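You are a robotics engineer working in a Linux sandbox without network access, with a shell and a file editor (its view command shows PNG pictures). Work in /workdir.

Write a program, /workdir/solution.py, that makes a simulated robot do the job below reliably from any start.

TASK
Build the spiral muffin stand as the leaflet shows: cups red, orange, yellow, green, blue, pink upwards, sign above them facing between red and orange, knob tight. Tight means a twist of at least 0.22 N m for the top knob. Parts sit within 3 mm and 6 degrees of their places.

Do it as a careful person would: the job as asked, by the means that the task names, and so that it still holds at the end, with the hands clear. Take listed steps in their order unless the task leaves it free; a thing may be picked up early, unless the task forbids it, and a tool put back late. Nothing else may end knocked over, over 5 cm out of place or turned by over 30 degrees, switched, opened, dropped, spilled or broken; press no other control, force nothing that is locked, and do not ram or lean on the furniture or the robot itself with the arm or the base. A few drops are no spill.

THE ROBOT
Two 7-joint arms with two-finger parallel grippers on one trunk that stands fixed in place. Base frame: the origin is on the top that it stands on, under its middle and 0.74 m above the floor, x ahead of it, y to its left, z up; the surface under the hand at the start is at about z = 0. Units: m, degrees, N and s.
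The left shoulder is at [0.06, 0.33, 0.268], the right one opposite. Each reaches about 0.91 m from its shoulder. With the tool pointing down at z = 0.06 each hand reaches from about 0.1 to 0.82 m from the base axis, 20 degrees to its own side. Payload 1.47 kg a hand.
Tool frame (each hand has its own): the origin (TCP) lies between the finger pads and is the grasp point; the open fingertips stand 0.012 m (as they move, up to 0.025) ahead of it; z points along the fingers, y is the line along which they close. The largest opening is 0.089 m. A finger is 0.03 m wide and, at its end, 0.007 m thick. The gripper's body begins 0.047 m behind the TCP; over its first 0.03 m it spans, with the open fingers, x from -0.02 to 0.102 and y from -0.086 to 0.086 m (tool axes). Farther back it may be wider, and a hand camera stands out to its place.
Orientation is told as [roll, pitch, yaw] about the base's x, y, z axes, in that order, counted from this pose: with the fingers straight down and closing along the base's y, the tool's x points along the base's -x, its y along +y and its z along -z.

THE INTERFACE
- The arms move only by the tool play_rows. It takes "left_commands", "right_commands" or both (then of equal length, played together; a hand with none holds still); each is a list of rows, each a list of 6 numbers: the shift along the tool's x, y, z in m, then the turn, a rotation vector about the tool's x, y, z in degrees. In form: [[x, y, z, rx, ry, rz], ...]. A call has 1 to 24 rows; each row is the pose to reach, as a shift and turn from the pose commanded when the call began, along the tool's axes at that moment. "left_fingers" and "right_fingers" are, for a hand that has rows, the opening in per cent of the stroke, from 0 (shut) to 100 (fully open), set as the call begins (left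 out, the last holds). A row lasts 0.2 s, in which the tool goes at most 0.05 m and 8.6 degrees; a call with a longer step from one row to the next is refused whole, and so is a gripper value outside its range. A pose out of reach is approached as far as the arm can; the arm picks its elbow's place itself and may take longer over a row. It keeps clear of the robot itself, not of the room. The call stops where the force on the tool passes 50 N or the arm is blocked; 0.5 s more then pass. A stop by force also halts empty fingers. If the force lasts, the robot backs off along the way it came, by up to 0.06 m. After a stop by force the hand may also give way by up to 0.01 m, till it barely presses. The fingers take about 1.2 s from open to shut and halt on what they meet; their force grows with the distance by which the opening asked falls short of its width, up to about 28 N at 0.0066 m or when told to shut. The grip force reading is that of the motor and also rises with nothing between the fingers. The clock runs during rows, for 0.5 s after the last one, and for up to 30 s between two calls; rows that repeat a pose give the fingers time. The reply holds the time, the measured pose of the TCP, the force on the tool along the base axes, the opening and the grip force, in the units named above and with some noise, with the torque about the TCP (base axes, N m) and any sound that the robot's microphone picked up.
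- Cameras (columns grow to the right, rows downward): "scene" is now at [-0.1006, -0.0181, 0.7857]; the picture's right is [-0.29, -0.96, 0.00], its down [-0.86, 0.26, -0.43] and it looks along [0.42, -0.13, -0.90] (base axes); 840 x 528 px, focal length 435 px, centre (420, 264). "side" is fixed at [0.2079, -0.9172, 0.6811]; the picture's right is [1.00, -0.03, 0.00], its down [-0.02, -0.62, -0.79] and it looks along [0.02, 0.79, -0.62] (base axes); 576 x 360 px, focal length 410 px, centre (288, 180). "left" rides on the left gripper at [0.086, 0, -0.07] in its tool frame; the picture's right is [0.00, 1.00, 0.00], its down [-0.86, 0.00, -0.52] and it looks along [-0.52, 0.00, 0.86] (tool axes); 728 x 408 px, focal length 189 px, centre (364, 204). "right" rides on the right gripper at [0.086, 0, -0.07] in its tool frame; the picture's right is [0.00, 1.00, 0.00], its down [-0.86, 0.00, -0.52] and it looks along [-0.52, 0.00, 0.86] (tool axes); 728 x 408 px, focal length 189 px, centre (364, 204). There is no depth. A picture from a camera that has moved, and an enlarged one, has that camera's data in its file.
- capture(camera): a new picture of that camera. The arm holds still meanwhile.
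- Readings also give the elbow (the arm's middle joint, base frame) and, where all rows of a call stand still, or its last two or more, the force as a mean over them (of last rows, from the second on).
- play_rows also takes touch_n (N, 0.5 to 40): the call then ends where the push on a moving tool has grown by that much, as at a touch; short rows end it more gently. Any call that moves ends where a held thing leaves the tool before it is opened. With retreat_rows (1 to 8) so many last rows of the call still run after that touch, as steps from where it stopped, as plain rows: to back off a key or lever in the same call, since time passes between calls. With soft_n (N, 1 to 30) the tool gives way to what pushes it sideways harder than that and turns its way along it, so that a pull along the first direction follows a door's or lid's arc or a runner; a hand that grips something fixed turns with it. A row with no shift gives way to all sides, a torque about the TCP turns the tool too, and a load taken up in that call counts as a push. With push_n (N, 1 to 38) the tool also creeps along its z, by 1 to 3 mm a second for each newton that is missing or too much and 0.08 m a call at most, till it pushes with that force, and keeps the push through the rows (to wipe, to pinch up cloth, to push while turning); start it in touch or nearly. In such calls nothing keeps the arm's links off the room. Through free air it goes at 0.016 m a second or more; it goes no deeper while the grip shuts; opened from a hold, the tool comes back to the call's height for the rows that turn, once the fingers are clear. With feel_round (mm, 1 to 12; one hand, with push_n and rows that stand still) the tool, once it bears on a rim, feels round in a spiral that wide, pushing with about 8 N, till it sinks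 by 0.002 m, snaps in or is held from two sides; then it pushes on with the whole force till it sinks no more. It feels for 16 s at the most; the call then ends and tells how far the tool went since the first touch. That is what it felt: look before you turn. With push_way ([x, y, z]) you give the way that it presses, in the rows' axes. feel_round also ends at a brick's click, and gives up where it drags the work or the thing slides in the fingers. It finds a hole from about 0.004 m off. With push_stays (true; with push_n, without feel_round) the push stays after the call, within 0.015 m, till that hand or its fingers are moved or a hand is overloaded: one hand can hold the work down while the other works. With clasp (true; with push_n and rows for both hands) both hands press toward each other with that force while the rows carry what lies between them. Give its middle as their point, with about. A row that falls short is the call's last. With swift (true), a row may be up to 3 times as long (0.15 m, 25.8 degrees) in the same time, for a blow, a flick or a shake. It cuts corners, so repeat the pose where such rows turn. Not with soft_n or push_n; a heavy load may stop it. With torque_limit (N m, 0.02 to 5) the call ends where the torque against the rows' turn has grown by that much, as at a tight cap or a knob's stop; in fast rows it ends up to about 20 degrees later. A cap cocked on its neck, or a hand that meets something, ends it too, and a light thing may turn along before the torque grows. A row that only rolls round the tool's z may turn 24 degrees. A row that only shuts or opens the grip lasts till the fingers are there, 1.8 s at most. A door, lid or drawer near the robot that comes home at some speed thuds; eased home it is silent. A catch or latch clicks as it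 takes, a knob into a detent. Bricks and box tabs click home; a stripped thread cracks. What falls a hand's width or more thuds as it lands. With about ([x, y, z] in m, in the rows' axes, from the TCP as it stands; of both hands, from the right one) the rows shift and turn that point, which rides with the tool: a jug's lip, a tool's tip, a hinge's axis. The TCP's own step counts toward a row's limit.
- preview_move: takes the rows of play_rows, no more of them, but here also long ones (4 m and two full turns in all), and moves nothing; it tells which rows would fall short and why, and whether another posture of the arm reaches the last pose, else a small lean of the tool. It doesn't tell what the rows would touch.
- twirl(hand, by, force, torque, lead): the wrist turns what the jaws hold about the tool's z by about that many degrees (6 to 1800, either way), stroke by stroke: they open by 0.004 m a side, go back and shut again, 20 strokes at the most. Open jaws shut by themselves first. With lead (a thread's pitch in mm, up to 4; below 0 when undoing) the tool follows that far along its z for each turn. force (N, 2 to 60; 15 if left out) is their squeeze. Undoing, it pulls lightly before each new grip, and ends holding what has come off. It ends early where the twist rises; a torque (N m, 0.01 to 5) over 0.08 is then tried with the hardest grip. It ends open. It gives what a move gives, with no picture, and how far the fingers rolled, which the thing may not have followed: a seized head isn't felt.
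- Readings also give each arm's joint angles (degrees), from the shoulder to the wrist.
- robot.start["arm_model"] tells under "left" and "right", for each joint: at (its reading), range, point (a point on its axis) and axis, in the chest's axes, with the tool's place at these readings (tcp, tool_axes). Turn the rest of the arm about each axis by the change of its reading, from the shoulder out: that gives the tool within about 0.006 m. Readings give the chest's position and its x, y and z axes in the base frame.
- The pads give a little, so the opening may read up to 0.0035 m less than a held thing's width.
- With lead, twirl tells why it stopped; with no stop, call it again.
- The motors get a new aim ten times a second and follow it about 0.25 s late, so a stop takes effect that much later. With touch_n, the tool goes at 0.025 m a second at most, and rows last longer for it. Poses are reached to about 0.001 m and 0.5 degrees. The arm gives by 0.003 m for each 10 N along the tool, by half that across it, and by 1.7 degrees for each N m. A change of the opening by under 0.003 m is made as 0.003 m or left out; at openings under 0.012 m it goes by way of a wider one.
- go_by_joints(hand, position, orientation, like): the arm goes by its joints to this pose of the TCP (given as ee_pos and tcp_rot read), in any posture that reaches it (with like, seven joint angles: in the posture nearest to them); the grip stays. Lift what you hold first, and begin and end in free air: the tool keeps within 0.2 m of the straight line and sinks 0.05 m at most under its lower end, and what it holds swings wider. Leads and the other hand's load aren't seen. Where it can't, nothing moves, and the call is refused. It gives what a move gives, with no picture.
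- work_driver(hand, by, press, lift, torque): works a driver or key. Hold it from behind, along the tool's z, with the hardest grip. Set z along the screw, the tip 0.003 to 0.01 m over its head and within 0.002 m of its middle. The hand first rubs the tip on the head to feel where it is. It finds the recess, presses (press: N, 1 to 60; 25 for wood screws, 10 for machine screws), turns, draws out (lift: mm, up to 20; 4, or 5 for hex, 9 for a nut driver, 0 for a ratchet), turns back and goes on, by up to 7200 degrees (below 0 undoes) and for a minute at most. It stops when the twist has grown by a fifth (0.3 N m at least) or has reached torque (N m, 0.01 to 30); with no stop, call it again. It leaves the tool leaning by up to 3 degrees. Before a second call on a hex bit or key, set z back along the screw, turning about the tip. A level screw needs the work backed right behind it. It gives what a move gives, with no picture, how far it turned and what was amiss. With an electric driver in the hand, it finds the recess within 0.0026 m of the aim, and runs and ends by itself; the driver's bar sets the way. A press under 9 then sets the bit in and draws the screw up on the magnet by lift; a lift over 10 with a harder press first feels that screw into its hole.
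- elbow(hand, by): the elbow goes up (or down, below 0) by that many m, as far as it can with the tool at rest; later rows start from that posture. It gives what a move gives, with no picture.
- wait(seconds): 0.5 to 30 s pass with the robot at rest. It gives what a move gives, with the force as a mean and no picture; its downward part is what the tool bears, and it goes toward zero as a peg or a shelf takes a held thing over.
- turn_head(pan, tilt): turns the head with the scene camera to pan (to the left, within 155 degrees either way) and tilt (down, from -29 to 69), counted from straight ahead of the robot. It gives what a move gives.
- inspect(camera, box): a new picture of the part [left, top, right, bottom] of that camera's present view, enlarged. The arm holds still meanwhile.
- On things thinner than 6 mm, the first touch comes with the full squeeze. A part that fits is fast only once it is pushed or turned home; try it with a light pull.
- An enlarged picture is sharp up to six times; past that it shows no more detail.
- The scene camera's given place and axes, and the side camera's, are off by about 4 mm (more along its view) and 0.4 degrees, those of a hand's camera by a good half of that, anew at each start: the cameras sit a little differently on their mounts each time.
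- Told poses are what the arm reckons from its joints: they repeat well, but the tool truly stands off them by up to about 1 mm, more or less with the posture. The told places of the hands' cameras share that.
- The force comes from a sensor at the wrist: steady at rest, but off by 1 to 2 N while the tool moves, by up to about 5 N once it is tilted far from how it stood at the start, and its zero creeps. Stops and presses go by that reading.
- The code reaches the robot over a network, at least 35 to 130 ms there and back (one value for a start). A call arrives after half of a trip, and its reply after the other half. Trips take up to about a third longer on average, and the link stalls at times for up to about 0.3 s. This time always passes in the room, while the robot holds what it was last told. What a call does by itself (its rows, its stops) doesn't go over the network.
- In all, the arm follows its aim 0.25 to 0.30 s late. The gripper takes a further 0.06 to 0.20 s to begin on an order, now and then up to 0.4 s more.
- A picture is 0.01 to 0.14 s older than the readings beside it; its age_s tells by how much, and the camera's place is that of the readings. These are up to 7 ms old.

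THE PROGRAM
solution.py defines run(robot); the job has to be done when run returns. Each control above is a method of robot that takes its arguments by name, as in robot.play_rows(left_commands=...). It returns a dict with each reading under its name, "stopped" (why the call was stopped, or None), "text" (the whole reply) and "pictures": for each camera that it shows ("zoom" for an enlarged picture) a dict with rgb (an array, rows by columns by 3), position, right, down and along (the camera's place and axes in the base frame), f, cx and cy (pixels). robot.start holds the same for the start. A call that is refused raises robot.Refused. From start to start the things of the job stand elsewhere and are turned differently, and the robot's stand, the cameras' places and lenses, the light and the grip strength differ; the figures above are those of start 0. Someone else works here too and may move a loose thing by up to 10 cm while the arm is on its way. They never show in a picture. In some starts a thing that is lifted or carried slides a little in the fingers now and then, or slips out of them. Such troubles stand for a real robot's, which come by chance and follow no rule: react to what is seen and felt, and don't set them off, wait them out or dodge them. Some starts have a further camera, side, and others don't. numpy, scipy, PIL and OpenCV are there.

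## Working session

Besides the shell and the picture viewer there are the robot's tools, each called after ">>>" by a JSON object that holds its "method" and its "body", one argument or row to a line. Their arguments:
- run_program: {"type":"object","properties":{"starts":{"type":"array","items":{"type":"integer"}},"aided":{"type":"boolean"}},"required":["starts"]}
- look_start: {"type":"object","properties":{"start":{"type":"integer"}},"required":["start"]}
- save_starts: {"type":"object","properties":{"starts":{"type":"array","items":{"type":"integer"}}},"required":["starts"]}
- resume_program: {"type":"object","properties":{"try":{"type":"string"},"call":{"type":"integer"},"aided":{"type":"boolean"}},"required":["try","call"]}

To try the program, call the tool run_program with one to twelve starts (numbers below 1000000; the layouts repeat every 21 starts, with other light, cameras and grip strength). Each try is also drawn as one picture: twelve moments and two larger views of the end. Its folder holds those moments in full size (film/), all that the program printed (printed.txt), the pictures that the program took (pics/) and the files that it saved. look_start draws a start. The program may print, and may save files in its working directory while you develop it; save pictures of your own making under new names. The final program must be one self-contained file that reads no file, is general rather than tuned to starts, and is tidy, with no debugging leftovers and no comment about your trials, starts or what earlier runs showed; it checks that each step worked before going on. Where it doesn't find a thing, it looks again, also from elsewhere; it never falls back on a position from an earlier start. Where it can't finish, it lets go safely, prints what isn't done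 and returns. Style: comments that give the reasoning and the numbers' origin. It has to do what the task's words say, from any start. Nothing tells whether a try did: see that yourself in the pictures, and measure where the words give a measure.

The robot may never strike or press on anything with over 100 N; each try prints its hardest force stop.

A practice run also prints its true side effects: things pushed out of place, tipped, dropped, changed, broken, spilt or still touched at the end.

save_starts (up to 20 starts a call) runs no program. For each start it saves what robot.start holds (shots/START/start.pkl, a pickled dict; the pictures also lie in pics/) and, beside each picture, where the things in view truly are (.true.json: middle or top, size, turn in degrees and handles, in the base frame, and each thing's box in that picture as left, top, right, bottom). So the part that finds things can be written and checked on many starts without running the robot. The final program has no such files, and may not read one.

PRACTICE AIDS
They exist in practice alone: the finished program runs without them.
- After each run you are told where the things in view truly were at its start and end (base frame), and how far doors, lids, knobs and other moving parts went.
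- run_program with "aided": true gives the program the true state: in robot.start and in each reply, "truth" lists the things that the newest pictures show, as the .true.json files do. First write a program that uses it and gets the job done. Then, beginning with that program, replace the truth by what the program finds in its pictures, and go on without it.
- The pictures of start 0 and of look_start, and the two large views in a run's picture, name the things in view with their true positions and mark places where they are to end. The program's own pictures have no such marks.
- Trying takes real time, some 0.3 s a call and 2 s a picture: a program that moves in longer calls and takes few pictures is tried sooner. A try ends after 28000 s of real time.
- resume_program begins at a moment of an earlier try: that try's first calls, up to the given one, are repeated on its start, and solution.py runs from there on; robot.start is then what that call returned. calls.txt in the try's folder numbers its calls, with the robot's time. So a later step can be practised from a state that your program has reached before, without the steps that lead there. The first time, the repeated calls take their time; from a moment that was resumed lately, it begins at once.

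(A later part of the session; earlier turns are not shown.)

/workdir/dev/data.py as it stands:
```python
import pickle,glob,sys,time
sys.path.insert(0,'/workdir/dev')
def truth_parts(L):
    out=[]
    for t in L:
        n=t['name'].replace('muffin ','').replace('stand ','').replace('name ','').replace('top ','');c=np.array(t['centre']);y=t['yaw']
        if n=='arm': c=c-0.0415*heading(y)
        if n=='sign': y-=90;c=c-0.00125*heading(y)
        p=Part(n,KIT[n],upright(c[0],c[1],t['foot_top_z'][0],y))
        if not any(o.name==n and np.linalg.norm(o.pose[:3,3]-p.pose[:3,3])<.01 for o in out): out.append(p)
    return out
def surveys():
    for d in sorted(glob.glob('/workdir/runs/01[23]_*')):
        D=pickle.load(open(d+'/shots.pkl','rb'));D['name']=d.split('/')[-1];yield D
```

```bash
cd /workdir; for s in 10 12; do echo == $s; cut -c1-240 runs/021_start$s/log.txt | head -60; done; cat /tmp/p0.txt /tmp/p1.txt
```

```text
== 10
   4.0 #6 route right [[40, 26, 10, 50, 12, 117, -126], [-75, -20, 0, 55, 0, 145, 0]]
   9.8 #8    swing off right [-8 7 6 52 7 129 -73] [1 7 -5 52 8 129 -74]
   9.8 #8 route right [[1, 7, -5, 52, 8, 129, -74], [-75, -20, 0, 55, 0, 145, 0]]
  13.8 #10 route left [[-48, -6, 19, 90, -8, 113, 149], [11, -54, 8, 143, 7, 92, 115]]
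  16.9 #14 route left [[11, -55, 8, 143, 6, 92, 115], [8, -36, -5, 134, 18, 103, 45]]
  19.6 #17 route left [[7, -36, -4, 134, 18, 104, 45], [11, -55, 8, 143, 7, 92, 125]]
  22.4 #20 route left [[10, -54, 8, 143, 7, 92, 125], [-35, -71, 11, 152, 41, 103, 85]]
  24.6 #23 route left [[-34, -71, 11, 152, 40, 102, 86], [10, -53, 10, 142, 8, 91, -45]]
  28.4 #26 route left [[10, -53, 9, 142, 7, 91, -44], [16, -35, 21, 131, -9, 103, -45]]
  30.1 #29 calibrate left <258.8 234.0 0.0 y-28.2 l0.0> [874.50 960.26 945.72 mm 0.91 0.92 0.89] [-1.66 -3.05 3.73 mm 0.14 -0.20 0.07]
  30.1 #29 route left [[16, -35, 21, 131, -9, 104, -45], [-9, -62, -16, 127, -5, 102, -40]]
  33.9 #33 route left [[-9, -62, -16, 127, -5, 102, -40], [-30, -20, 0, 55, 0, 145, 0]]
  37.5 #34 route right [[-77, -20, 1, 55, 0, 145, -1], [58, 28, 19, 66, -9, 88, -60]]
  44.5 #40 route right [[58, 28, 20, 66, -9, 88, -59], [92, 37, -18, 56, -18, 98, -75]]
  46.5 #42    watch 0 0.4435 [-0.07 0]
  46.5 #42 TROUBLE the stand has been moved
  46.5 #42 route right [[90, 36, -15, 56, -20, 98, -74], [-75, -20, 0, 55, 0, 145, 0]]
  52.8 #45    swing off right [-40 -8 -3 55 -4 135 -16] [-34 -8 -8 55 -5 135 -15]
  55.2 #46 route left [[-28, -20, 0, 55, 0, 145, 1], [3, -68, 14, 146, 13, 101, 10]]
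  58.7 #50 route left [[4, -68, 14, 146, 13, 101, 11], [11, -39, 7, 135, 12, 114, 15]]
  60.6 #53 route left [[11, -39, 7, 135, 12, 114, 15], [4, -69, 14, 146, 13, 102, 110]]
  63.8 #56 route left [[4, -69, 13, 146, 13, 102, 110], [4, -80, -8, 156, 22, 97, 105]]
  65.5 #59 route left [[3, -80, -7, 156, 23, 98, 104], [3, -68, 15, 145, 14, 102, -60]]
  70.9 #63 route left [[3, -68, 15, 145, 14, 102, -60], [24, -48, 23, 138, -6, 108, -50]]
  72.6 #66 calibrate left <193.3 231.1 0.0 y-28.7 l0.0> [963.76 898.01 812.92 mm 0.92 0.94 0.94] [-1.30 -2.98 3.50 mm 0.13 -0.31 0.18]
  72.6 #66 route left [[24, -48, 23, 138, -6, 108, -50], [-9, -62, -16, 127, -5, 102, -40]]
  76.6 #71 route left [[-9, -62, -16, 127, -5, 102, -40], [-15, -20, 0, 55, 0, 145, 0]]
  79.4 #72 route right [[-77, -20, 1, 55, 1, 145, -1], [61, 22, 21, 74, -8, 85, -60]]
  84.6 #75    swing off right [-3 3 12 65 -4 113 -33] [-17 2 26 66 -5 112 -32]
  84.6 #75 route right [[-17, 2, 26, 66, -5, 112, -32], [61, 22, 21, 74, -8, 85, -60]]
  87.0 #77    REFUSED swing right [22 12 24 70 -6 99 -46] [61 22 21 74 -8 85 -60]
  87.0 #77 route right [[22, 12, 24, 70, -6, 99, -46], [61, 22, 21, 74, -8, 85, -60]]
  87.0 #78    REFUSED swing right [22 12 24 70 -6 99 -46] [61 22 21 74 -8 85 -60]
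  87.0 #78 route right [[22, 12, 24, 70, -6, 99, -46], [61, 22, 21, 74, -8, 85, -60]]
  87.0 #79    REFUSED swing right [22 12 24 70 -6 99 -46] [61 22 21 74 -8 85 -60]
  87.0 #79 TROUBLE the right arm found no free way
  87.0 #80 route right [[22, 12, 24, 70, -6, 99, -46], [-75, -20, 0, 55, 0, 145, 0]]
  88.9 #81    swing off right [2 6 19 67 -5 108 -37] [8 6 12 67 -4 108 -37]
  93.2 #84 route left [[-15, -20, 0, 55, 0, 145, 0], [-18, -67, -2, 131, -2, 101, 0]]
  95.6 #88 route left [[-18, -67, -2, 131, -2, 101, 0], [-15, -20, 0, 55, 0, 145, 0]]
  98.4 #89 route right [[-77, -20, 1, 55, 0, 145, -1], [61, 22, 21, 74, -8, 85, -60]]
 103.3 #92    swing off right [-3 3 12 65 -4 113 -33] [-18 3 27 66 -5 113 -32]
 103.3 #92 route right [[-18, 3, 27, 66, -5, 113, -32], [61, 22, 21, 74, -8, 85, -60]]
 105.8 #94    REFUSED swing right [22 12 24 70 -6 99 -46] [61 22 21 74 -8 85 -60]
 105.8 #94 route right [[21, 12, 25, 70, -6, 99, -46], [61, 22, 21, 74, -8, 85, -60]]
 105.8 #95    REFUSED swing right [21 12 25 70 -6 99 -46] [61 22 21 74 -8 85 -60]
 105.8 #95 route right [[21, 12, 25, 70, -6, 99, -46], [61, 22, 21, 74, -8, 85, -60]]
 105.8 #96    REFUSED swing right [21 12 25 70 -6 99 -46] [61 22 21 74 -8 85 -60]
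 105.8 #96 TROUBLE the right arm found no free way
 105.8 #97 route right [[21, 12, 25, 70, -6, 99, -46], [-75, -20, 0, 55, 0, 145, 0]]
 107.9 #98    swing off right [2 6 20 67 -5 108 -37] [8 6 13 67 -4 108 -37]
 113.9 #101 route left [[-16, -20, 0, 55, 0, 145, 0], [-18, -67, -2, 131, -2, 101, 0]]
 116.2 #105 route left [[-18, -67, -2, 131, -2, 101, 0], [-15, -20, 0, 55, 0, 145, 0]]
 119.1 #106 route right [[-77, -20, 1, 55, 0, 145, -1], [61, 22, 21, 74, -8, 85, -60]]
 124.1 #109    swing off right [-3 3 12 65 -4 113 -33] [-15 3 25 65 -5 113 -32]
 124.1 #109 route right [[-15, 3, 25, 65, -5, 113, -32], [61, 22, 21, 74, -8, 85, -60]]
 125.8 #111    REFUSED swing right [23 12 23 70 -6 99 -46] [61 22 21 74 -8 85 -60]
 125.8 #111 route right [[23, 12, 23, 70, -6, 99, -46], [61, 22, 21, 74, -8, 85, -60]]
 125.8 #112    REFUSED swing right [23 12 23 70 -6 99 -46] [61 22 21 74 -8 85 -60]
 125.8 #112 route right [[23, 12, 23, 70, -6, 99, -46], [61, 22, 21, 74, -8, 85, -60]]
== 12
   4.3 #6 route right [[98, -30, -58, 95, -11, 116, -137], [-90, -20, 0, 55, 0, 145, 0]]
  12.0 #9    swing off right [-90 -20 0 55 0 145 0] [-86 -20 -2 55 -1 145 2]
  12.0 #9 route left [[46, -6, -19, 91, 8, 113, -150], [41, -34, 26, 129, 14, 82, 20]]
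  17.0 #13 route left [[40, -34, 26, 129, 14, 82, 20], [26, -24, 23, 124, 32, 97, 50]]
  18.7 #16 route left [[26, -24, 24, 124, 32, 98, 50], [42, -35, 24, 130, 14, 83, 120]]
  21.2 #19 route left [[40, -36, 26, 130, 15, 83, 119], [40, -47, 12, 145, 39, 74, 100]]
  22.8 #22 route left [[38, -47, 13, 145, 40, 75, 99], [50, -32, 19, 129, 10, 81, -45]]
  26.8 #25 route left [[50, -32, 19, 129, 10, 81, -45], [36, -35, 46, 126, -6, 85, -80]]
  28.6 #27    watch 0.09269 0.4576 [-0.003 0.124]
  28.6 #27 TROUBLE the stand has been moved
  28.6 #27 route right [[-86, -20, -2, 55, -1, 145, 2], [-75, -20, 0, 55, 0, 145, 0]]
  29.9 #28    swing off right [-75 -20 0 55 0 145 0] [-80 -20 2 55 1 145 -2]
  29.9 #28 route left [[37, -34, 45, 126, -6, 85, -79], [24, -62, 22, 142, 20, 98, 5]]
  32.3 #30    watch 0 0.2132 [-0.102 0.046]
  32.3 #31 route left [[24, -62, 22, 142, 20, 97, 5], [25, -33, 21, 129, 16, 112, 10]]
  34.2 #33    watch 0 0.2168 [-0.106 0.044]
  34.2 #34 route left [[25, -33, 21, 129, 16, 112, 10], [24, -63, 22, 142, 19, 98, 105]]
  37.2 #36    watch 0 0.2077 [-0.094 0.051]
  37.2 #37 route left [[24, -63, 22, 142, 20, 98, 105], [15, -72, 6, 153, 36, 100, 90]]
  38.8 #39    watch 0 0.2036 [-0.094 0.055]
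  38.8 #40 route left [[15, -71, 6, 153, 36, 99, 90], [23, -63, 23, 142, 21, 98, -65]]
  43.8 #43    watch 0 0.2031 [-0.096 0.049]
  43.8 #44 route left [[25, -62, 22, 142, 20, 97, -63], [34, -46, 36, 133, 0, 103, -60]]
  45.5 #46    watch 0 0.2515 [-0.06 -0.066]
  45.5 #47 calibrate left <134.2 146.4 0.0 y-27.7 l0.0> [89.01 177.92 132.03 mm 0.03 0.16 0.01] [0.07 -0.75 -4.44 mm 0.13 0.04 -0.12]
  45.5 #47 TROUBLE the views of the post do not agree
  45.5 #47 route left [[35, -45, 35, 133, -1, 103, -59], [24, -62, 22, 142, 20, 98, 5]]
  49.1 #49    watch 0 0.2167 [-0.104 0.044]
  49.1 #50 route left [[24, -61, 22, 142, 19, 98, 6], [25, -33, 21, 129, 16, 112, 10]]
  51.0 #52    watch 0 0.203 [-0.1 0.047]
  51.0 #53 route left [[25, -33, 21, 129, 16, 112, 10], [24, -63, 22, 142, 19, 98, 105]]
  54.1 #55    watch 0 0.2627 [-0.061 -0.066]
  54.1 #56 route left [[24, -63, 22, 142, 20, 98, 105], [15, -72, 6, 153, 36, 100, 90]]
  55.7 #58    watch 0 0.2 [-0.094 0.055]
  55.7 #59 route left [[15, -72, 6, 153, 36, 99, 90], [23, -63, 23, 142, 21, 98, -65]]
  60.7 #62    watch 0 0.1965 [-0.094 0.051]
  60.7 #63 route left [[26, -62, 22, 142, 20, 97, -63], [34, -46, 36, 133, 0, 103, -60]]
  62.5 #65    watch 0 0.22 [-0.104 0.045]
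  62.5 #66 calibrate left <133.7 145.7 0.0 y-29.1 l0.0> [90.55 178.40 150.59 mm 0.07 0.16 0.01] [0.44 0.33 -4.49 mm 0.13 0.03 -0.16]
  62.5 #66 TROUBLE the views of the post do not agree
  62.5 #66 route left [[35, -45, 36, 133, -1, 103, -59], [24, -62, 22, 142, 20, 98, 5]]
  66.1 #68    watch 0 0.2046 [-0.096 0.051]
  66.1 #69 route left [[24, -62, 22, 142, 20, 97, 6], [25, -33, 21, 129, 16, 112, 10]]
  67.9 #71    watch 0 0.2025 [-0.1 0.047]
  67.9 #72 route left [[25, -33, 21, 128, 16, 112, 10], [24, -63, 22, 142, 19, 98, 105]]
  70.9 #74    watch 0 0.2075 [-0.096 0.051]
  70.9 #75 route left [[24, -63, 22, 142, 19, 98, 105], [15, -72, 6, 153, 36, 100, 90]]
  72.5 #77    watch 0 0.2154 [-0.106 0.044]
  72.5 #78 route left [[15, -72, 6, 153, 36, 99, 90], [23, -63, 23, 142, 21, 98, -65]]
  77.5 #81    watch 0 0.2294 [-0.107 0.043]
  77.5 #82 route left [[25, -62, 22, 142, 20, 98, -63], [34, -46, 36, 133, 0, 103, -60]]
  79.2 #84    watch 0 0.2267 [-0.103 0.046]
  79.2 #85 calibrate left <134.1 146.8 0.0 y-30.7 l0.0> [91.26 175.81 139.87 mm 0.04 0.18 0.01] [0.09 -0.45 -5.82 mm 0.09 0.07 -0.08]
  79.2 #85 TROUBLE the views of the post do not agree
  79.2 #85 route left [[35, -45, 36, 133, -1, 103, -59], [24, -62, 22, 142, 20, 98, 5]]
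  82.8 #87    watch 0 0.2056 [-0.1 0.047]
  82.8 #88 route left [[24, -62, 22, 142, 20, 97, 6], [25, -33, 21, 129, 16, 112, 10]]
  84.6 #90    watch 0 0.2025 [-0.094 0.053]
  84.6 #91 route left [[25, -33, 21, 128, 16, 112, 10], [24, -63, 22, 142, 19, 98, 105]]
  87.7 #93    watch 0 0.2181 [-0.106 0.044]
100 thiL2 armR1 armR2 armR2 armR2 armR2 armR2 redL1 oraR2 yelR2 [pinR5?ROUTE] greR2 bluL2 [thiL3] pinL1 sigR2 thiR1 [knoR3] knoR1 106s
102 thiR2 armR2 armR2 armR2 armR1 armR2 armR2 redR2 oraR2 yelR2 greR1 bluR2 pinR1 sigR1 thiL1 knoR2 67s
104 thiR2 armR1 armR2 armL2 armL2 armL2 armL3 redL2 oraL1 yelL2 greR3 bluR2 pinR3 sigR1 thiL1 [knoL3] knoL1 93s
106 thiL2 armR1 armL2 armL2 armR2 armL2 armL5 redL2 oraL2 yelL1 greL2 bluL2 pinL1 sigL2 thiR1 knoR2 235s
108 thiR2 armR2 armR2 armL2 armR2 [thiL2] armR2 armL2 redR2 [yelR3] oraR2 yelR1 greR1 bluR2 pinR2 sigR1 thiR1 knoL4 274s
110 thiL2 armL2 armL1 armL2 armL2 armL2 armL3 redL3 oraL2 yelL2 greL2 bluL2 pinL1 sigL1 !! no hand can take the thin collar to its place[(array([0.137, 0.461]), 46, False)] place True 182s
112 thiL2 armR1 armR2 armL2 armR2 armR2 armR2 redL1 oraL2 yelL1 greR1 bluL2 pinR1 sigR1 thiL1 knoL1 184s
114 thiR2 armL2 armR1 armL2 armR2 armR1 armR2 redR2 [sigR4] oraR1 yelR1 greL1 bluR2 pinR4 sigR1 [thiR3] thiR1 knoL4 166s
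116 thiL1 armR2 armR2 armR1 armR2 armR2 armR3 redR2 oraR1 yelL2 greR2 bluR2 pinR2 sigR2 thiL1 knoR2 132s
118 thiL3 armR1 armR1 armL1 armL2 armL2 armL2 redL1 oraR1 yelR4 greL3 bluR1 pinR1 sigR2 thiR2 knoL2 90s
120 thiL2 armR2 armR1 armL2 armR2 armR2 armR2 redR2 oraL4 yelR1 greL1 bluR2 pinL1 sigR1 [thiR4] thiR1 !! no hand can take the knob to its place[(array([0.459, 0.296]), -19, False)] place True 81s
122 [thiL4] thiR2 armR2 armR1 armR1 armR2 armR2 armR3 redR2 oraR1 yelR1 greR2 bluR2 pinR1 sigR2 thiL1 [knoR3] knoR2 82s
124 thiL2 armL3 armR2 armL2 armL2 armL2 armR2 redL2 oraR1 yelL2 greL3 bluR2 pinL1 sigL2 thiL3 knoL4 70s
126 thiL2 armL2 armR2 armR2 armL1 armR2 armL2 redL3 oraR1 yelR2 greR1 bluL2 pinL1 sigL1 !! no hand can take the thin collar to its place[(array([0.057, 0.225]), -34, False)] place True 62s
128 thiL2 armR2 armR2 armR2 armR2 armR2 armL2 redR1 oraR2 yelR2 greR1 bluR2 pinL2 sigR2 thiL4 knoR2 97s
130 thiL1 armR2 armL1 armL2 armL2 armL2 armR2 redL2 oraL1 [thiL2] yelL2 greL2 bluL3 pinL1 sigR1 thiR1 knoL2 79s
132 thiL2 armL2 armR1 armR2 armR2 armR2 armR3 redL2 oraR1 yelR1 greR2 bluL2 pinR1 sigR1 !! no hand can take the thin collar to its place[(array([ 0.18 , -0.399]), -176, False)] place True 76s
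134 thiR2 armR2 armR1 armR2 armR2 armL2 armR3 redR2 [sigR3] oraR1 yelR1 greR3 bluR2 pinR1 sigR1 [thiL2] thiR1 [knoL3] knoR2 78s
136 thiR1 armR2 armR2 armR2 armR2 armR2 armR2 redR2 oraR2 yelR1 greR2 bluR3 pinR1 sigR2 thiL1 knoR2 76s
138 thiR2 armL2 armR1 armL1 armL2 armL2 armL2 redL1 oraL3 yelR1 [knoR2] greR3 bluR2 pinL1 sigR1 thiL1 knoR1 76s
101 thiR1 armL2 armL2 armL2 armL3 armL4 armR7 redL4 oraR2 yelL4 greL2 bluL2 pinL4 sigR1 thiL1 [knoL3] knoL2 103s
103 thiL2 armR2 armL2 armL2 armR2 armL3 armL2 redL2 oraL1 yelL2 greR4 bluL2 pinL1 sigL3 thiL1 knoL1 51s
105 thiR2 armL2 armR1 armR1 armL2 armL2 armL2 redL1 oraL1 yelR1 greR1 bluR2 pinR1 sigR1 !! no hand can take the thin collar to its place[(array([0.042, 0.229]), -150, False)] place True 84s
107 thiR1 armR1 armL2 armL2 armL2 armL2 armL3 redR7 oraL2 yelL1 greL3 bluL5 pinL1 sigL1 thiL2 knoR2 167s
109 thiR2 armR2 armR1 armL2 armL2 armR2 armR2 redR1 oraR2 yelR2 greL3 bluR2 pinR2 sigR2 thiR1 !! no hand can take the knob to its place[(array([ 0.161, -0.379]), 115, False)] place True 245s
111 thiR2 armR1 armR1 armR2 armR2 armL2 armR2 redR2 oraR1 yelR2 greR2 bluL2 [thiL2] pinR1 sigR2 thiR1 knoR2 247s
113 thiL2 armR2 armR1 armR1 armR2 armR2 armR3 redL1 oraL1 yelL1 greR1 bluR2 pinR1 sigL2 thiL2 knoR4 196s
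115 thiR1 armR1 armR1 armL2 armL2 armL2 armR2 redL1 oraR3 yelL1 greL1 bluR2 pinL2 sigL1 !! no hand can take the thin collar to its place[(array([0.183, 0.427]), 30, False)] place True 136s
117 thiR2 armR2 armR1 armR1 armR1 armR1 armR2 redR1 oraL3 yelR1 greR1 bluR2 pinR2 sigL1 thiR3 knoL2 124s
119 thiR2 armR4 armR2 armR1 armR1 armR2 armR2 redR2 oraR1 yelR1 greL1 [sigR4] bluR2 pinR1 sigR1 thiR1 knoR1 131s
121 thiL2 armL2 armL2 armL2 armL2 armL2 armL3 redL3 oraL2 yelR1 greL2 bluL3 pinL8 sigR3 thiL3 [knoR3] knoL2 89s
123 thiR2 armL2 armR2 armR1 armR2 [pinL4] armL2 armL2 redL1 [sigL3] oraL2 yelL1 greL2 bluL3 pinL1 sigL1 thiL3 knoL2 88s
125 thiR2 armR2 armL1 armL1 armR1 armL2 armL3 redL2 oraR2 yelR2 greL2 bluR1 pinL2 sigR1 thiL1 knoL2 94s
127 thiR1 armL2 armL1 armR1 armR1 armL2 [armbR4] armL1 redR3 oraL2 yelR4 greL2 bluL2 pinL1 sigL2 thiL2 !! no hand can take the knob to its place[(array([0.138, 0.411]), -33, False)] place True 103s
129 thiR2 armR1 armR1 armR2 armR2 armR2 armR2 redR3 oraR3 yelR1 greR2 bluR3 pinR1 sigR1 !! no hand can take the thin collar to its place[(array([ 0.126, -0.473]), 167, False)] place True 66s
131 thiL1 armR2 armR2 armR2 armL2 armR2 armR2 redR2 oraR1 yelL2 greR2 bluL1 pinL2 sigL2 thiR1 knoR4 71s
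133 thiR3 armR2 armR1 armL2 armL2 armL2 armR3 redL1 oraL2 yelR1 greR1 bluR3 pinR1 sigL1 thiL2 knoR2 70s
135 thiL2 armL2 armL1 armL2 armL2 armR2 armL3 redL1 oraR2 yelL1 greR1 bluL2 pinL1 sigL1 thiR1 knoL2 67s
137 thiL2 armR2 armR1 armR2 [armbR5] armR2 armR1 armR2 redR2 oraL2 yelR2 greR2 bluL1 pinR1 sigR2 thiL1 knoL2 87s
139 thiL2 armL2 armR1 armR1 armR2 armL2 armR3 redR2 oraL2 yelR2 greR1 bluL5 pinR1 sigR1 thiL1 knoR2 73s
```

```bash
cd /workdir; for s in 1 14 18; do echo == $s; grep "TROUBLE\|PLAN\|REFUS\|STOP\|SOUND\|spiral\|stock\|twirl\|END\|watch" runs/021_start$s/log.txt | cut -c1-200 | sed 's/grasp.*//' | head -60; done
```

```text
== 1
  67.8 #63 stock 2 views; missing [] errors [0.6 2 2.2 1 1.3 1.3 1.3 1.6 3.2]
  67.8 #63 spiral [[0.5, 0.7, 1.1, 100.0, 1.3, 0.4, 0.6], [0.8, 1.2, 100.0, 1.4, 0.6, 0.4, 0.5], [3.6, 100.0, 1.5, 0.7, 0.5, 0.4, 0.6], [100.0, 1.7, 0.7, 0.5, 0.6, 0.8, 0.6], [1.8, 0.8, 0.5, 0.6, 0.9,
  67.8 #63 PLAN thick collar right 2.636 <410.6 409.1 0.0 y20.1 l0.0> 
 109.4 #77    REFUSED swing right [63 62 8 58 -44 32 -123] [50 50 24 60 -15 61 -19]
 109.4 #78    REFUSED swing right [63 62 8 58 -44 32 -123] [50 50 24 60 -15 61 -19]
 109.4 #79    REFUSED swing right [63 62 8 58 -44 32 -123] [50 50 24 60 -15 61 -19]
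 109.4 #79 TROUBLE the right arm found no free way
 147.9 #106 stock 2 views; missing [] errors [1.5 1.6 1.3 1.4 1.5 1.4 1.6 2 2.8]
 147.9 #106 spiral [[0.8, 0.5, 0.7, 1.0, 100.0, 0.7, 0.6], [0.5, 0.7, 1.1, 100.0, 1.3, 0.4, 0.6], [0.8, 1.2, 100.0, 1.4, 0.6, 0.4, 0.5], [3.6, 100.0, 1.5, 0.7, 0.5, 0.4, 0.6], [100.0, 1.7, 0.7, 0.5, 0
 147.9 #106 PLAN thick collar right 1.468 <522.1 -238.9 0.0 y0.2 l0.0> 
 232.7 #153 PLAN arm left 1.508 <427.0 70.8 0.0 y-59.6 l0.0> 
 303.1 #202 PLAN arm left 1.868 <246.0 86.0 0.0 y-162.9 l0.0> 
 363.8 #248 PLAN arm left 1.938 <327.4 298.7 0.0 y80.7 l0.0> 
 425.3 #293 PLAN arm right 1.884 <359.5 -113.7 0.0 y-165.3 l0.0> 
 492.0 #342 PLAN arm left 2.06 <127.3 444.7 0.0 y-167.7 l0.0> 
 554.8 #391 PLAN arm left 2.383 <62.6 214.8 0.0 y-134.3 l0.0> 
 603.8 #434 PLAN red cup left 1.597 <260.0 -18.0 0.0 y0.0 l0.0> 
 649.5 #469 PLAN orange cup left 1.94 <383.0 533.7 0.0 y0.0 l0.0> 
 711.4 #515 PLAN yellow cup left 1.34 <356.3 -41.1 0.0 y0.0 l0.0> 
 760.2 #554 PLAN green cup left 2.098 <111.4 542.6 0.0 y0.0 l0.0> 
 813.0 #597 TROUBLE no hand can take the blue cup to its place
 825.2 #608 stock 2 views; missing [] errors [1 2.7]
 825.2 #608 TROUBLE no hand can take the blue cup to its place
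 846.9 #622 stock 2 views; missing [] errors [0.8 2.7]
 846.9 #622 TROUBLE no hand can take the blue cup to its place
 869.9 #636 stock 2 views; missing [] errors [1.7 2.7]
 869.9 #636 TROUBLE no hand can take the blue cup to its place
 893.1 #650 stock 2 views; missing [] errors [0.9 2.9]
 893.1 #650 TROUBLE no hand can take the blue cup to its place
 929.6 #654 END real 1310 s
 929.6 #654 watch here min/med 0.3894 0.5133 gain max 0.03647
== 14
  67.2 #63 stock 2 views; missing [] errors [2.9 2.1 1.5 2.2 2.7 2.2 1.3 3.6 2.5]
  67.2 #63 spiral [[0.5, 0.5, 0.5, 0.7, 0.8, 0.4, 0.5], [0.5, 0.5, 0.7, 1.4, 0.7, 0.4, 0.4], [0.5, 0.8, 1.7, 0.9, 0.5, 0.4, 0.5], [0.9, 100.0, 1.0, 0.5, 0.5, 0.4, 0.5], [100.0, 1.1, 0.5, 0.5, 0.5, 0.4
  67.2 #63 PLAN thick collar right 2.447 <428.9 153.1 0.0 y19.9 l0.0> 
 107.7 #76 TROUBLE the thick collar is not where it was seen
 139.9 #101 stock 2 views; missing [] errors [1.2 1 0.3 2.1 2.5 2.1 2.6 2.3 2.5]
 139.9 #101 spiral [[0.5, 0.5, 0.5, 0.7, 0.8, 0.4, 0.5], [0.5, 0.5, 0.8, 1.4, 0.7, 0.4, 0.4], [0.5, 0.8, 1.7, 0.9, 0.5, 0.4, 0.5], [1.4, 3.0, 1.0, 0.5, 0.5, 0.4, 0.5], [100.0, 1.1, 0.5, 0.5, 0.5, 0.5,
 139.9 #101 PLAN thick collar left 2.762 <430.1 152.6 0.0 y40.1 l0.0> 
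 246.5 #156 PLAN arm right 1.409 <467.3 -451.1 0.0 y-51.7 l0.0> 
 321.6 #208 PLAN arm right 1.44 <263.4 -71.7 0.0 y68.3 l0.0> 
 380.3 #251 PLAN arm right 1.786 <236.2 -419.9 0.0 y149.9 l0.0> 
 391.3 #259 TROUBLE the arm is not where it was seen
 413.1 #276 stock 2 views; missing [] errors [700.00 2600.00 2500.00 mm 2.00 2.50 2.00]
 413.1 #276 PLAN arm right 2.372 <199.9 -477.8 0.0 y141.8 l0.0> 
 477.0 #320 PLAN arm right 2.794 <323.8 -329.8 0.0 y-94.2 l0.0> 
 497.1 #337    REFUSED swing right [-81 41 104 134 -49 103 -5] [-53 8 59 125 -6 109 24]
 497.1 #338    REFUSED swing right [-81 41 104 134 -48 103 -5] [-48 8 58 129 -16 109 23]
 540.8 #372 PLAN arm right 4.621 <166.2 -215.9 0.0 y90.3 l0.0> 
 566.4 #390 TROUBLE the right arm found no free way
 642.8 #438 stock 7 views; missing [] errors [2.4 3 3.5 2.7]
 642.8 #438 PLAN arm right 1.63 <517.7 -400.3 0.0 y-0.3 l0.0> 
 699.4 #479 PLAN arm right 3.252 <72.4 -46.9 0.0 y13.4 l0.0> 
 748.0 #507 PLAN arm right 1.389 <520.0 -200.0 0.0 y-60.0 l0.0> 
 799.6 #549 PLAN red cup right 1.551 <318.6 -505.3 0.0 y0.0 l0.0> 
 848.4 #584 PLAN orange cup right 1.359 <409.1 67.4 0.0 y0.0 l0.0> 
 904.9 #626 PLAN yellow cup right 1.411 <399.9 -507.9 0.0 y0.0 l0.0> 
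 956.2 #666 PLAN green cup right 1.495 <211.0 132.2 0.0 y0.0 l0.0> 
1051.7 #744 PLAN blue cup right 3.437 <81.2 -447.1 0.0 y0.0 l0.0> 
1103.4 #786 PLAN pink cup right 1.353 <314.7 136.3 0.0 y0.0 l0.0> 
1147.2 #823 PLAN sign right 1.743 <465.9 -291.4 0.0 y177.4 l0.0> 
1203.9 #868 PLAN thin collar left 3.22 <464.8 -33.1 0.0 y40.2 l0.0> 
1249.7 #894 PLAN thin collar right 1.015 <400.0 40.0 0.0 y0.0 l0.0> 
1300.7 #934 PLAN knob left 1.903 <420.2 -117.7 0.0 y0.0 l0.0> 
1409.0 #965 twirl None [0.2895 -0.2003 0.2713] 1080 ['stopped', 'text', 'time', 'chest position', 'chest axes', 'head pan, tilt', 'truth', 'pictures', 'arm_model', 'taken', '2.95 times; it has an f, c
1476.4 #966 twirl None [0.2888 -0.2007 0.2668] 1010 ['stopped', 'text', 'time', 'chest position', 'chest axes', 'head pan, tilt', 'truth', 'pictures', 'arm_model', 'taken', '2.95 times; it has an f, c
1501.8 #967    STOP twirl the twist at the wrist rose to the torque asked for
1501.8 #967 twirl the twist at the wrist rose to the torque asked for [0.2896 -0.2009 0.2671] 133 ['stopped', 'text', 'time', 'chest position', 'chest axes', 'head pan, tilt', 'truth', 'pictures', 'ar
1511.8 #975 END real 2087 s
1511.8 #975 watch here min/med 0.4515 0.5754 gain max 0.0335
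== 18
  56.2 #58 stock 2 views; missing [] errors [0.4 1.4 0.9 1 0.7 0.3 0.1 0.3 3.1]
  56.2 #58 spiral [[0.5, 0.5, 0.5, 0.5, 0.5, 0.4, 0.4], [0.5, 0.5, 0.5, 0.5, 0.5, 0.4, 0.4], [0.5, 0.5, 0.5, 0.5, 0.5, 0.4, 0.4], [0.6, 0.5, 0.5, 0.5, 0.5, 0.4, 0.5], [0.6, 0.5, 0.5, 0.5, 0.5, 0.4, 0.
  56.2 #58 PLAN thick collar left 1.372 <130.4 -71.2 0.0 y40.0 l0.0> 
 143.1 #106 PLAN arm right 1.499 <513.4 -51.0 0.0 y-178.8 l0.0> 
 224.7 #159 PLAN arm left 1.475 <357.9 128.1 0.0 y110.6 l0.0> 
 303.7 #211 PLAN arm right 1.284 <225.0 133.4 0.0 y71.5 l0.0> 
 375.4 #261 PLAN arm right 1.588 <99.4 185.9 0.0 y48.2 l0.0> 
 432.3 #306 PLAN arm left 1.549 <240.5 -126.9 0.0 y-76.8 l0.0> 
 501.4 #359 PLAN arm right 4.49 <91.2 -12.1 0.0 y75.9 l0.0> 
 552.0 #391 PLAN arm right 1.329 <520.0 -80.0 0.0 y-60.0 l0.0> 
 603.4 #434 PLAN red cup left 1.341 <314.2 -345.6 0.0 y0.0 l0.0> 
 670.0 #477 PLAN orange cup right 1.586 <411.9 308.7 0.0 y0.0 l0.0> 
 741.9 #526 PLAN yellow cup right 1.181 <483.8 -271.0 0.0 y0.0 l0.0> 
 787.6 #563 PLAN thin collar left 3.677 <170.0 31.6 0.0 y20.1 l0.0> 
 842.8 #595 PLAN green cup left 2.837 <196.9 319.7 0.0 y0.0 l0.0> 
 900.6 #640 PLAN blue cup left 1.504 <161.3 -232.0 0.0 y0.0 l0.0> 
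 910.7 #648 TROUBLE the blue cup is not where it was seen
 925.6 #660 stock 2 views; missing [] errors [1.4 3.4]
 925.6 #660 PLAN blue cup left 2.39 <187.7 -276.8 0.0 y0.0 l0.0> 
 993.5 #707 PLAN pink cup right 1.227 <328.3 336.4 0.0 y0.0 l0.0> 
1055.5 #754 PLAN sign left 1.176 <411.8 -175.0 0.0 y-175.7 l0.0> 
1118.6 #802 PLAN thin collar right 0.8918 <521.2 1.4 0.0 y-0.0 l0.0> 
1169.1 #841 PLAN knob right 1.909 <421.8 72.0 0.0 y0.0 l0.0> 
1263.5 #867 twirl None [0.2895 0.0003 0.2712] 1060 ['stopped', 'text', 'time', 'chest position', 'chest axes', 'head pan, tilt', 'truth', 'pictures', 'arm_model', 'taken', '2.94 times; it has an f, cx
1328.9 #868 twirl None [0.2898 0.0005 0.2678] 900 ['stopped', 'text', 'time', 'chest position', 'chest axes', 'head pan, tilt', 'truth', 'pictures', 'arm_model', 'taken', '2.94 times; it has an f, cx 
1366.3 #869    STOP twirl the twist at the wrist rose to the torque asked for
1366.3 #869 twirl the twist at the wrist rose to the torque asked for [0.2897 -0 0.2661] 308 ['stopped', 'text', 'time', 'chest position', 'chest axes', 'head pan, tilt', 'truth', 'pictures', 'arm_mod
1377.7 #877 END real 1841 s
1377.7 #877 watch here min/med 0.4036 0.546 gain max 0.02783
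```

```bash
cd /workdir; ls runs/021_start12/fit00*; cat dev/fits.py; python dev/fits.py 021_start12 "range(1,5)"
```

```text
runs/021_start12/fit001.jpg
runs/021_start12/fit001.pkl
runs/021_start12/fit002.jpg
runs/021_start12/fit002.pkl
runs/021_start12/fit003.jpg
runs/021_start12/fit003.pkl
runs/021_start12/fit004.jpg
runs/021_start12/fit004.pkl
runs/021_start12/fit005.jpg
runs/021_start12/fit005.pkl
runs/021_start12/fit006.jpg
runs/021_start12/fit006.pkl
runs/021_start12/fit007.jpg
runs/021_start12/fit007.pkl
runs/021_start12/fit008.jpg
runs/021_start12/fit009.jpg
import sys,glob,cv2,numpy as np
d=sys.argv[1];d=d if '/' in d else sorted(glob.glob(f'/workdir/runs/{d}*'))[-1]
F=sorted(glob.glob(d+'/fit*.jpg'))
if len(sys.argv)>2: F=[f for f in F if int(f[-7:-4]) in eval(sys.argv[2])]
c=2 if len(F)<=4 else 3 if len(F)<=12 else 4 if len(F)<=24 else 6
w=min(728,1820//c);h=w*408//728
ims=[cv2.resize(cv2.imread(f),(w,h),interpolation=cv2.INTER_AREA) for f in F]
while len(ims)%c: ims.append(ims[0]*0)
cv2.imwrite('/tmp/a.png',np.vstack([np.hstack(ims[i:i+c]) for i in range(0,len(ims),c)]))
```

View /tmp/a.png

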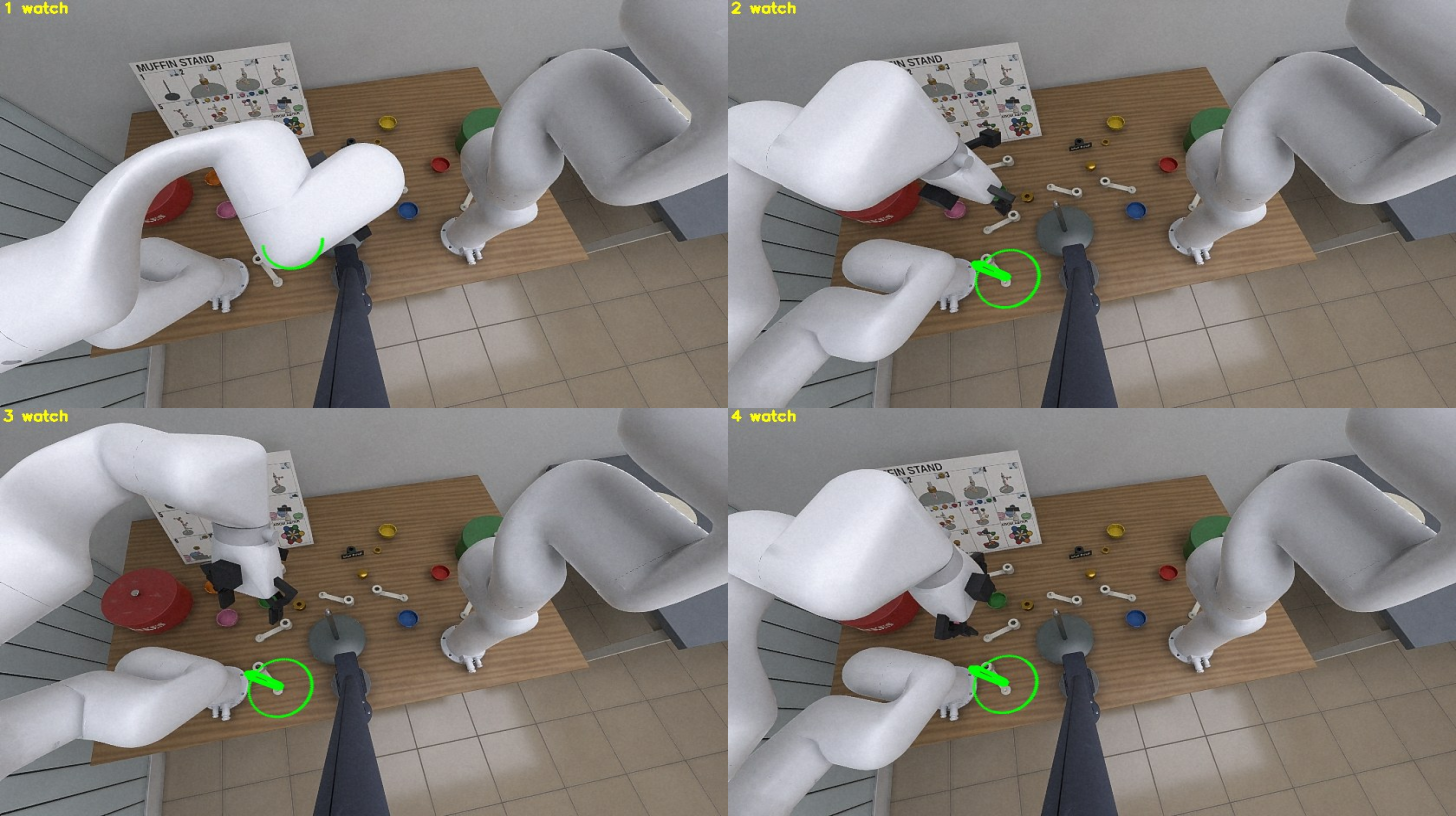

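```bash
cd /workdir; grep spiral runs/021_start1/log.txt | head -1; grep spiral runs/021_start10/log.txt | head -1; python dev/fits.py 021_start5 "range(13,25)"; cat dev/load.py
```

```text
  67.8 #63 spiral [[0.5, 0.7, 1.1, 100.0, 1.3, 0.4, 0.6], [0.8, 1.2, 100.0, 1.4, 0.6, 0.4, 0.5], [3.6, 100.0, 1.5, 0.7, 0.5, 0.4, 0.6], [100.0, 1.7, 0.7, 0.5, 0.6, 0.8, 0.6], [1.8, 0.8, 0.5, 0.6, 0.9, 100.0, 0.5], [0.8, 0.5, 0.7, 1.0, 100.0, 0.7, 0.6]]
import glob as _g
for _f in sorted(_g.glob('/workdir/src/*.py')): exec(compile(open(_f).read(),_f,'exec'))
exec(open('/workdir/dev/data.py').read())
def draw(view,shape,pose,im=None,col=(0,255,0),k=1):
    im=cv2.resize(view.rgb[...,::-1],None,fx=k,fy=k,interpolation=cv2.INTER_CUBIC) if im is None else im
    for u in (view.edges(shape,pose)[1]+.5)*k-.5: cv2.circle(im,(int(round(u[0]*4)),int(round(u[1]*4))),3,col,-1,cv2.LINE_AA,2)
    return im
def tile(ims,c,w=None,out='/tmp/a.png'):
    w=w or ims[0].shape[1];h=int(w*ims[0].shape[0]/ims[0].shape[1]);ims=[cv2.resize(i,(w,h),interpolation=cv2.INTER_AREA) for i in ims]
    while len(ims)%c: ims.append(ims[0]*0)
    cv2.imwrite(out,np.vstack([np.hstack(ims[i:i+c]) for i in range(0,len(ims),c)]))
class FakeRobot:
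    def __init__(s,start): s.start=start
def replay(D):
    """views of a recorded survey, with the robot as blocker"""
    rig=Rig(FakeRobot(D['start']));room=Room(rig);V=[]
    for s in D['shots']:
        rig.state.update(s['state']);v=View(s['pic'],s['cam'],wood=rig.lenses[s['cam']].wood);v.tag=s['tag']
        v.balls=np.concatenate([room.trunk]+[b for h in HANDS for b in room.body(h,rig.joints(h))[:1 if h==s['cam'] else 2]])
        v.balls=v.balls[np.linalg.norm(v.balls[:,:3]-v.pose[:3,3],axis=1)>v.balls[:,5]+0.03]
        if s['cam'] in HANDS: v.blockers=[(hand_shape(rig.opening(s['cam'])),rig.tool(s['cam']))]
        V.append(v)
    return rig,room,V
def load_fit(path):
    D=pickle.load(open(path,'rb'));V=[];K={**KIT,'post':POST}
    sh=lambda n:K[n].shape if isinstance(n,str) else hand_shape(float(n[1][0]))
    for d in D['views']:
        t=d['told'];v=View(dict(rgb=cv2.imdecode(d['rgb'],1),f=d['f'],cx=d['centre'][0]+.5,cy=d['centre'][1]+.5,position=t[:3,3],right=t[:3,0],down=t[:3,1],along=t[:3,2]),d['camera'],wood=d['wood'])
        v.pose=d['pose'];v.balls=d['balls'];v.blockers=[(sh(n),p) for n,p in d['blockers']];V.append(v)
    G=Group([],np.eye(4));G.members=[(sh(n),p) for n,p in D['members']]
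    D.update(views=V,shape=G);return D
```

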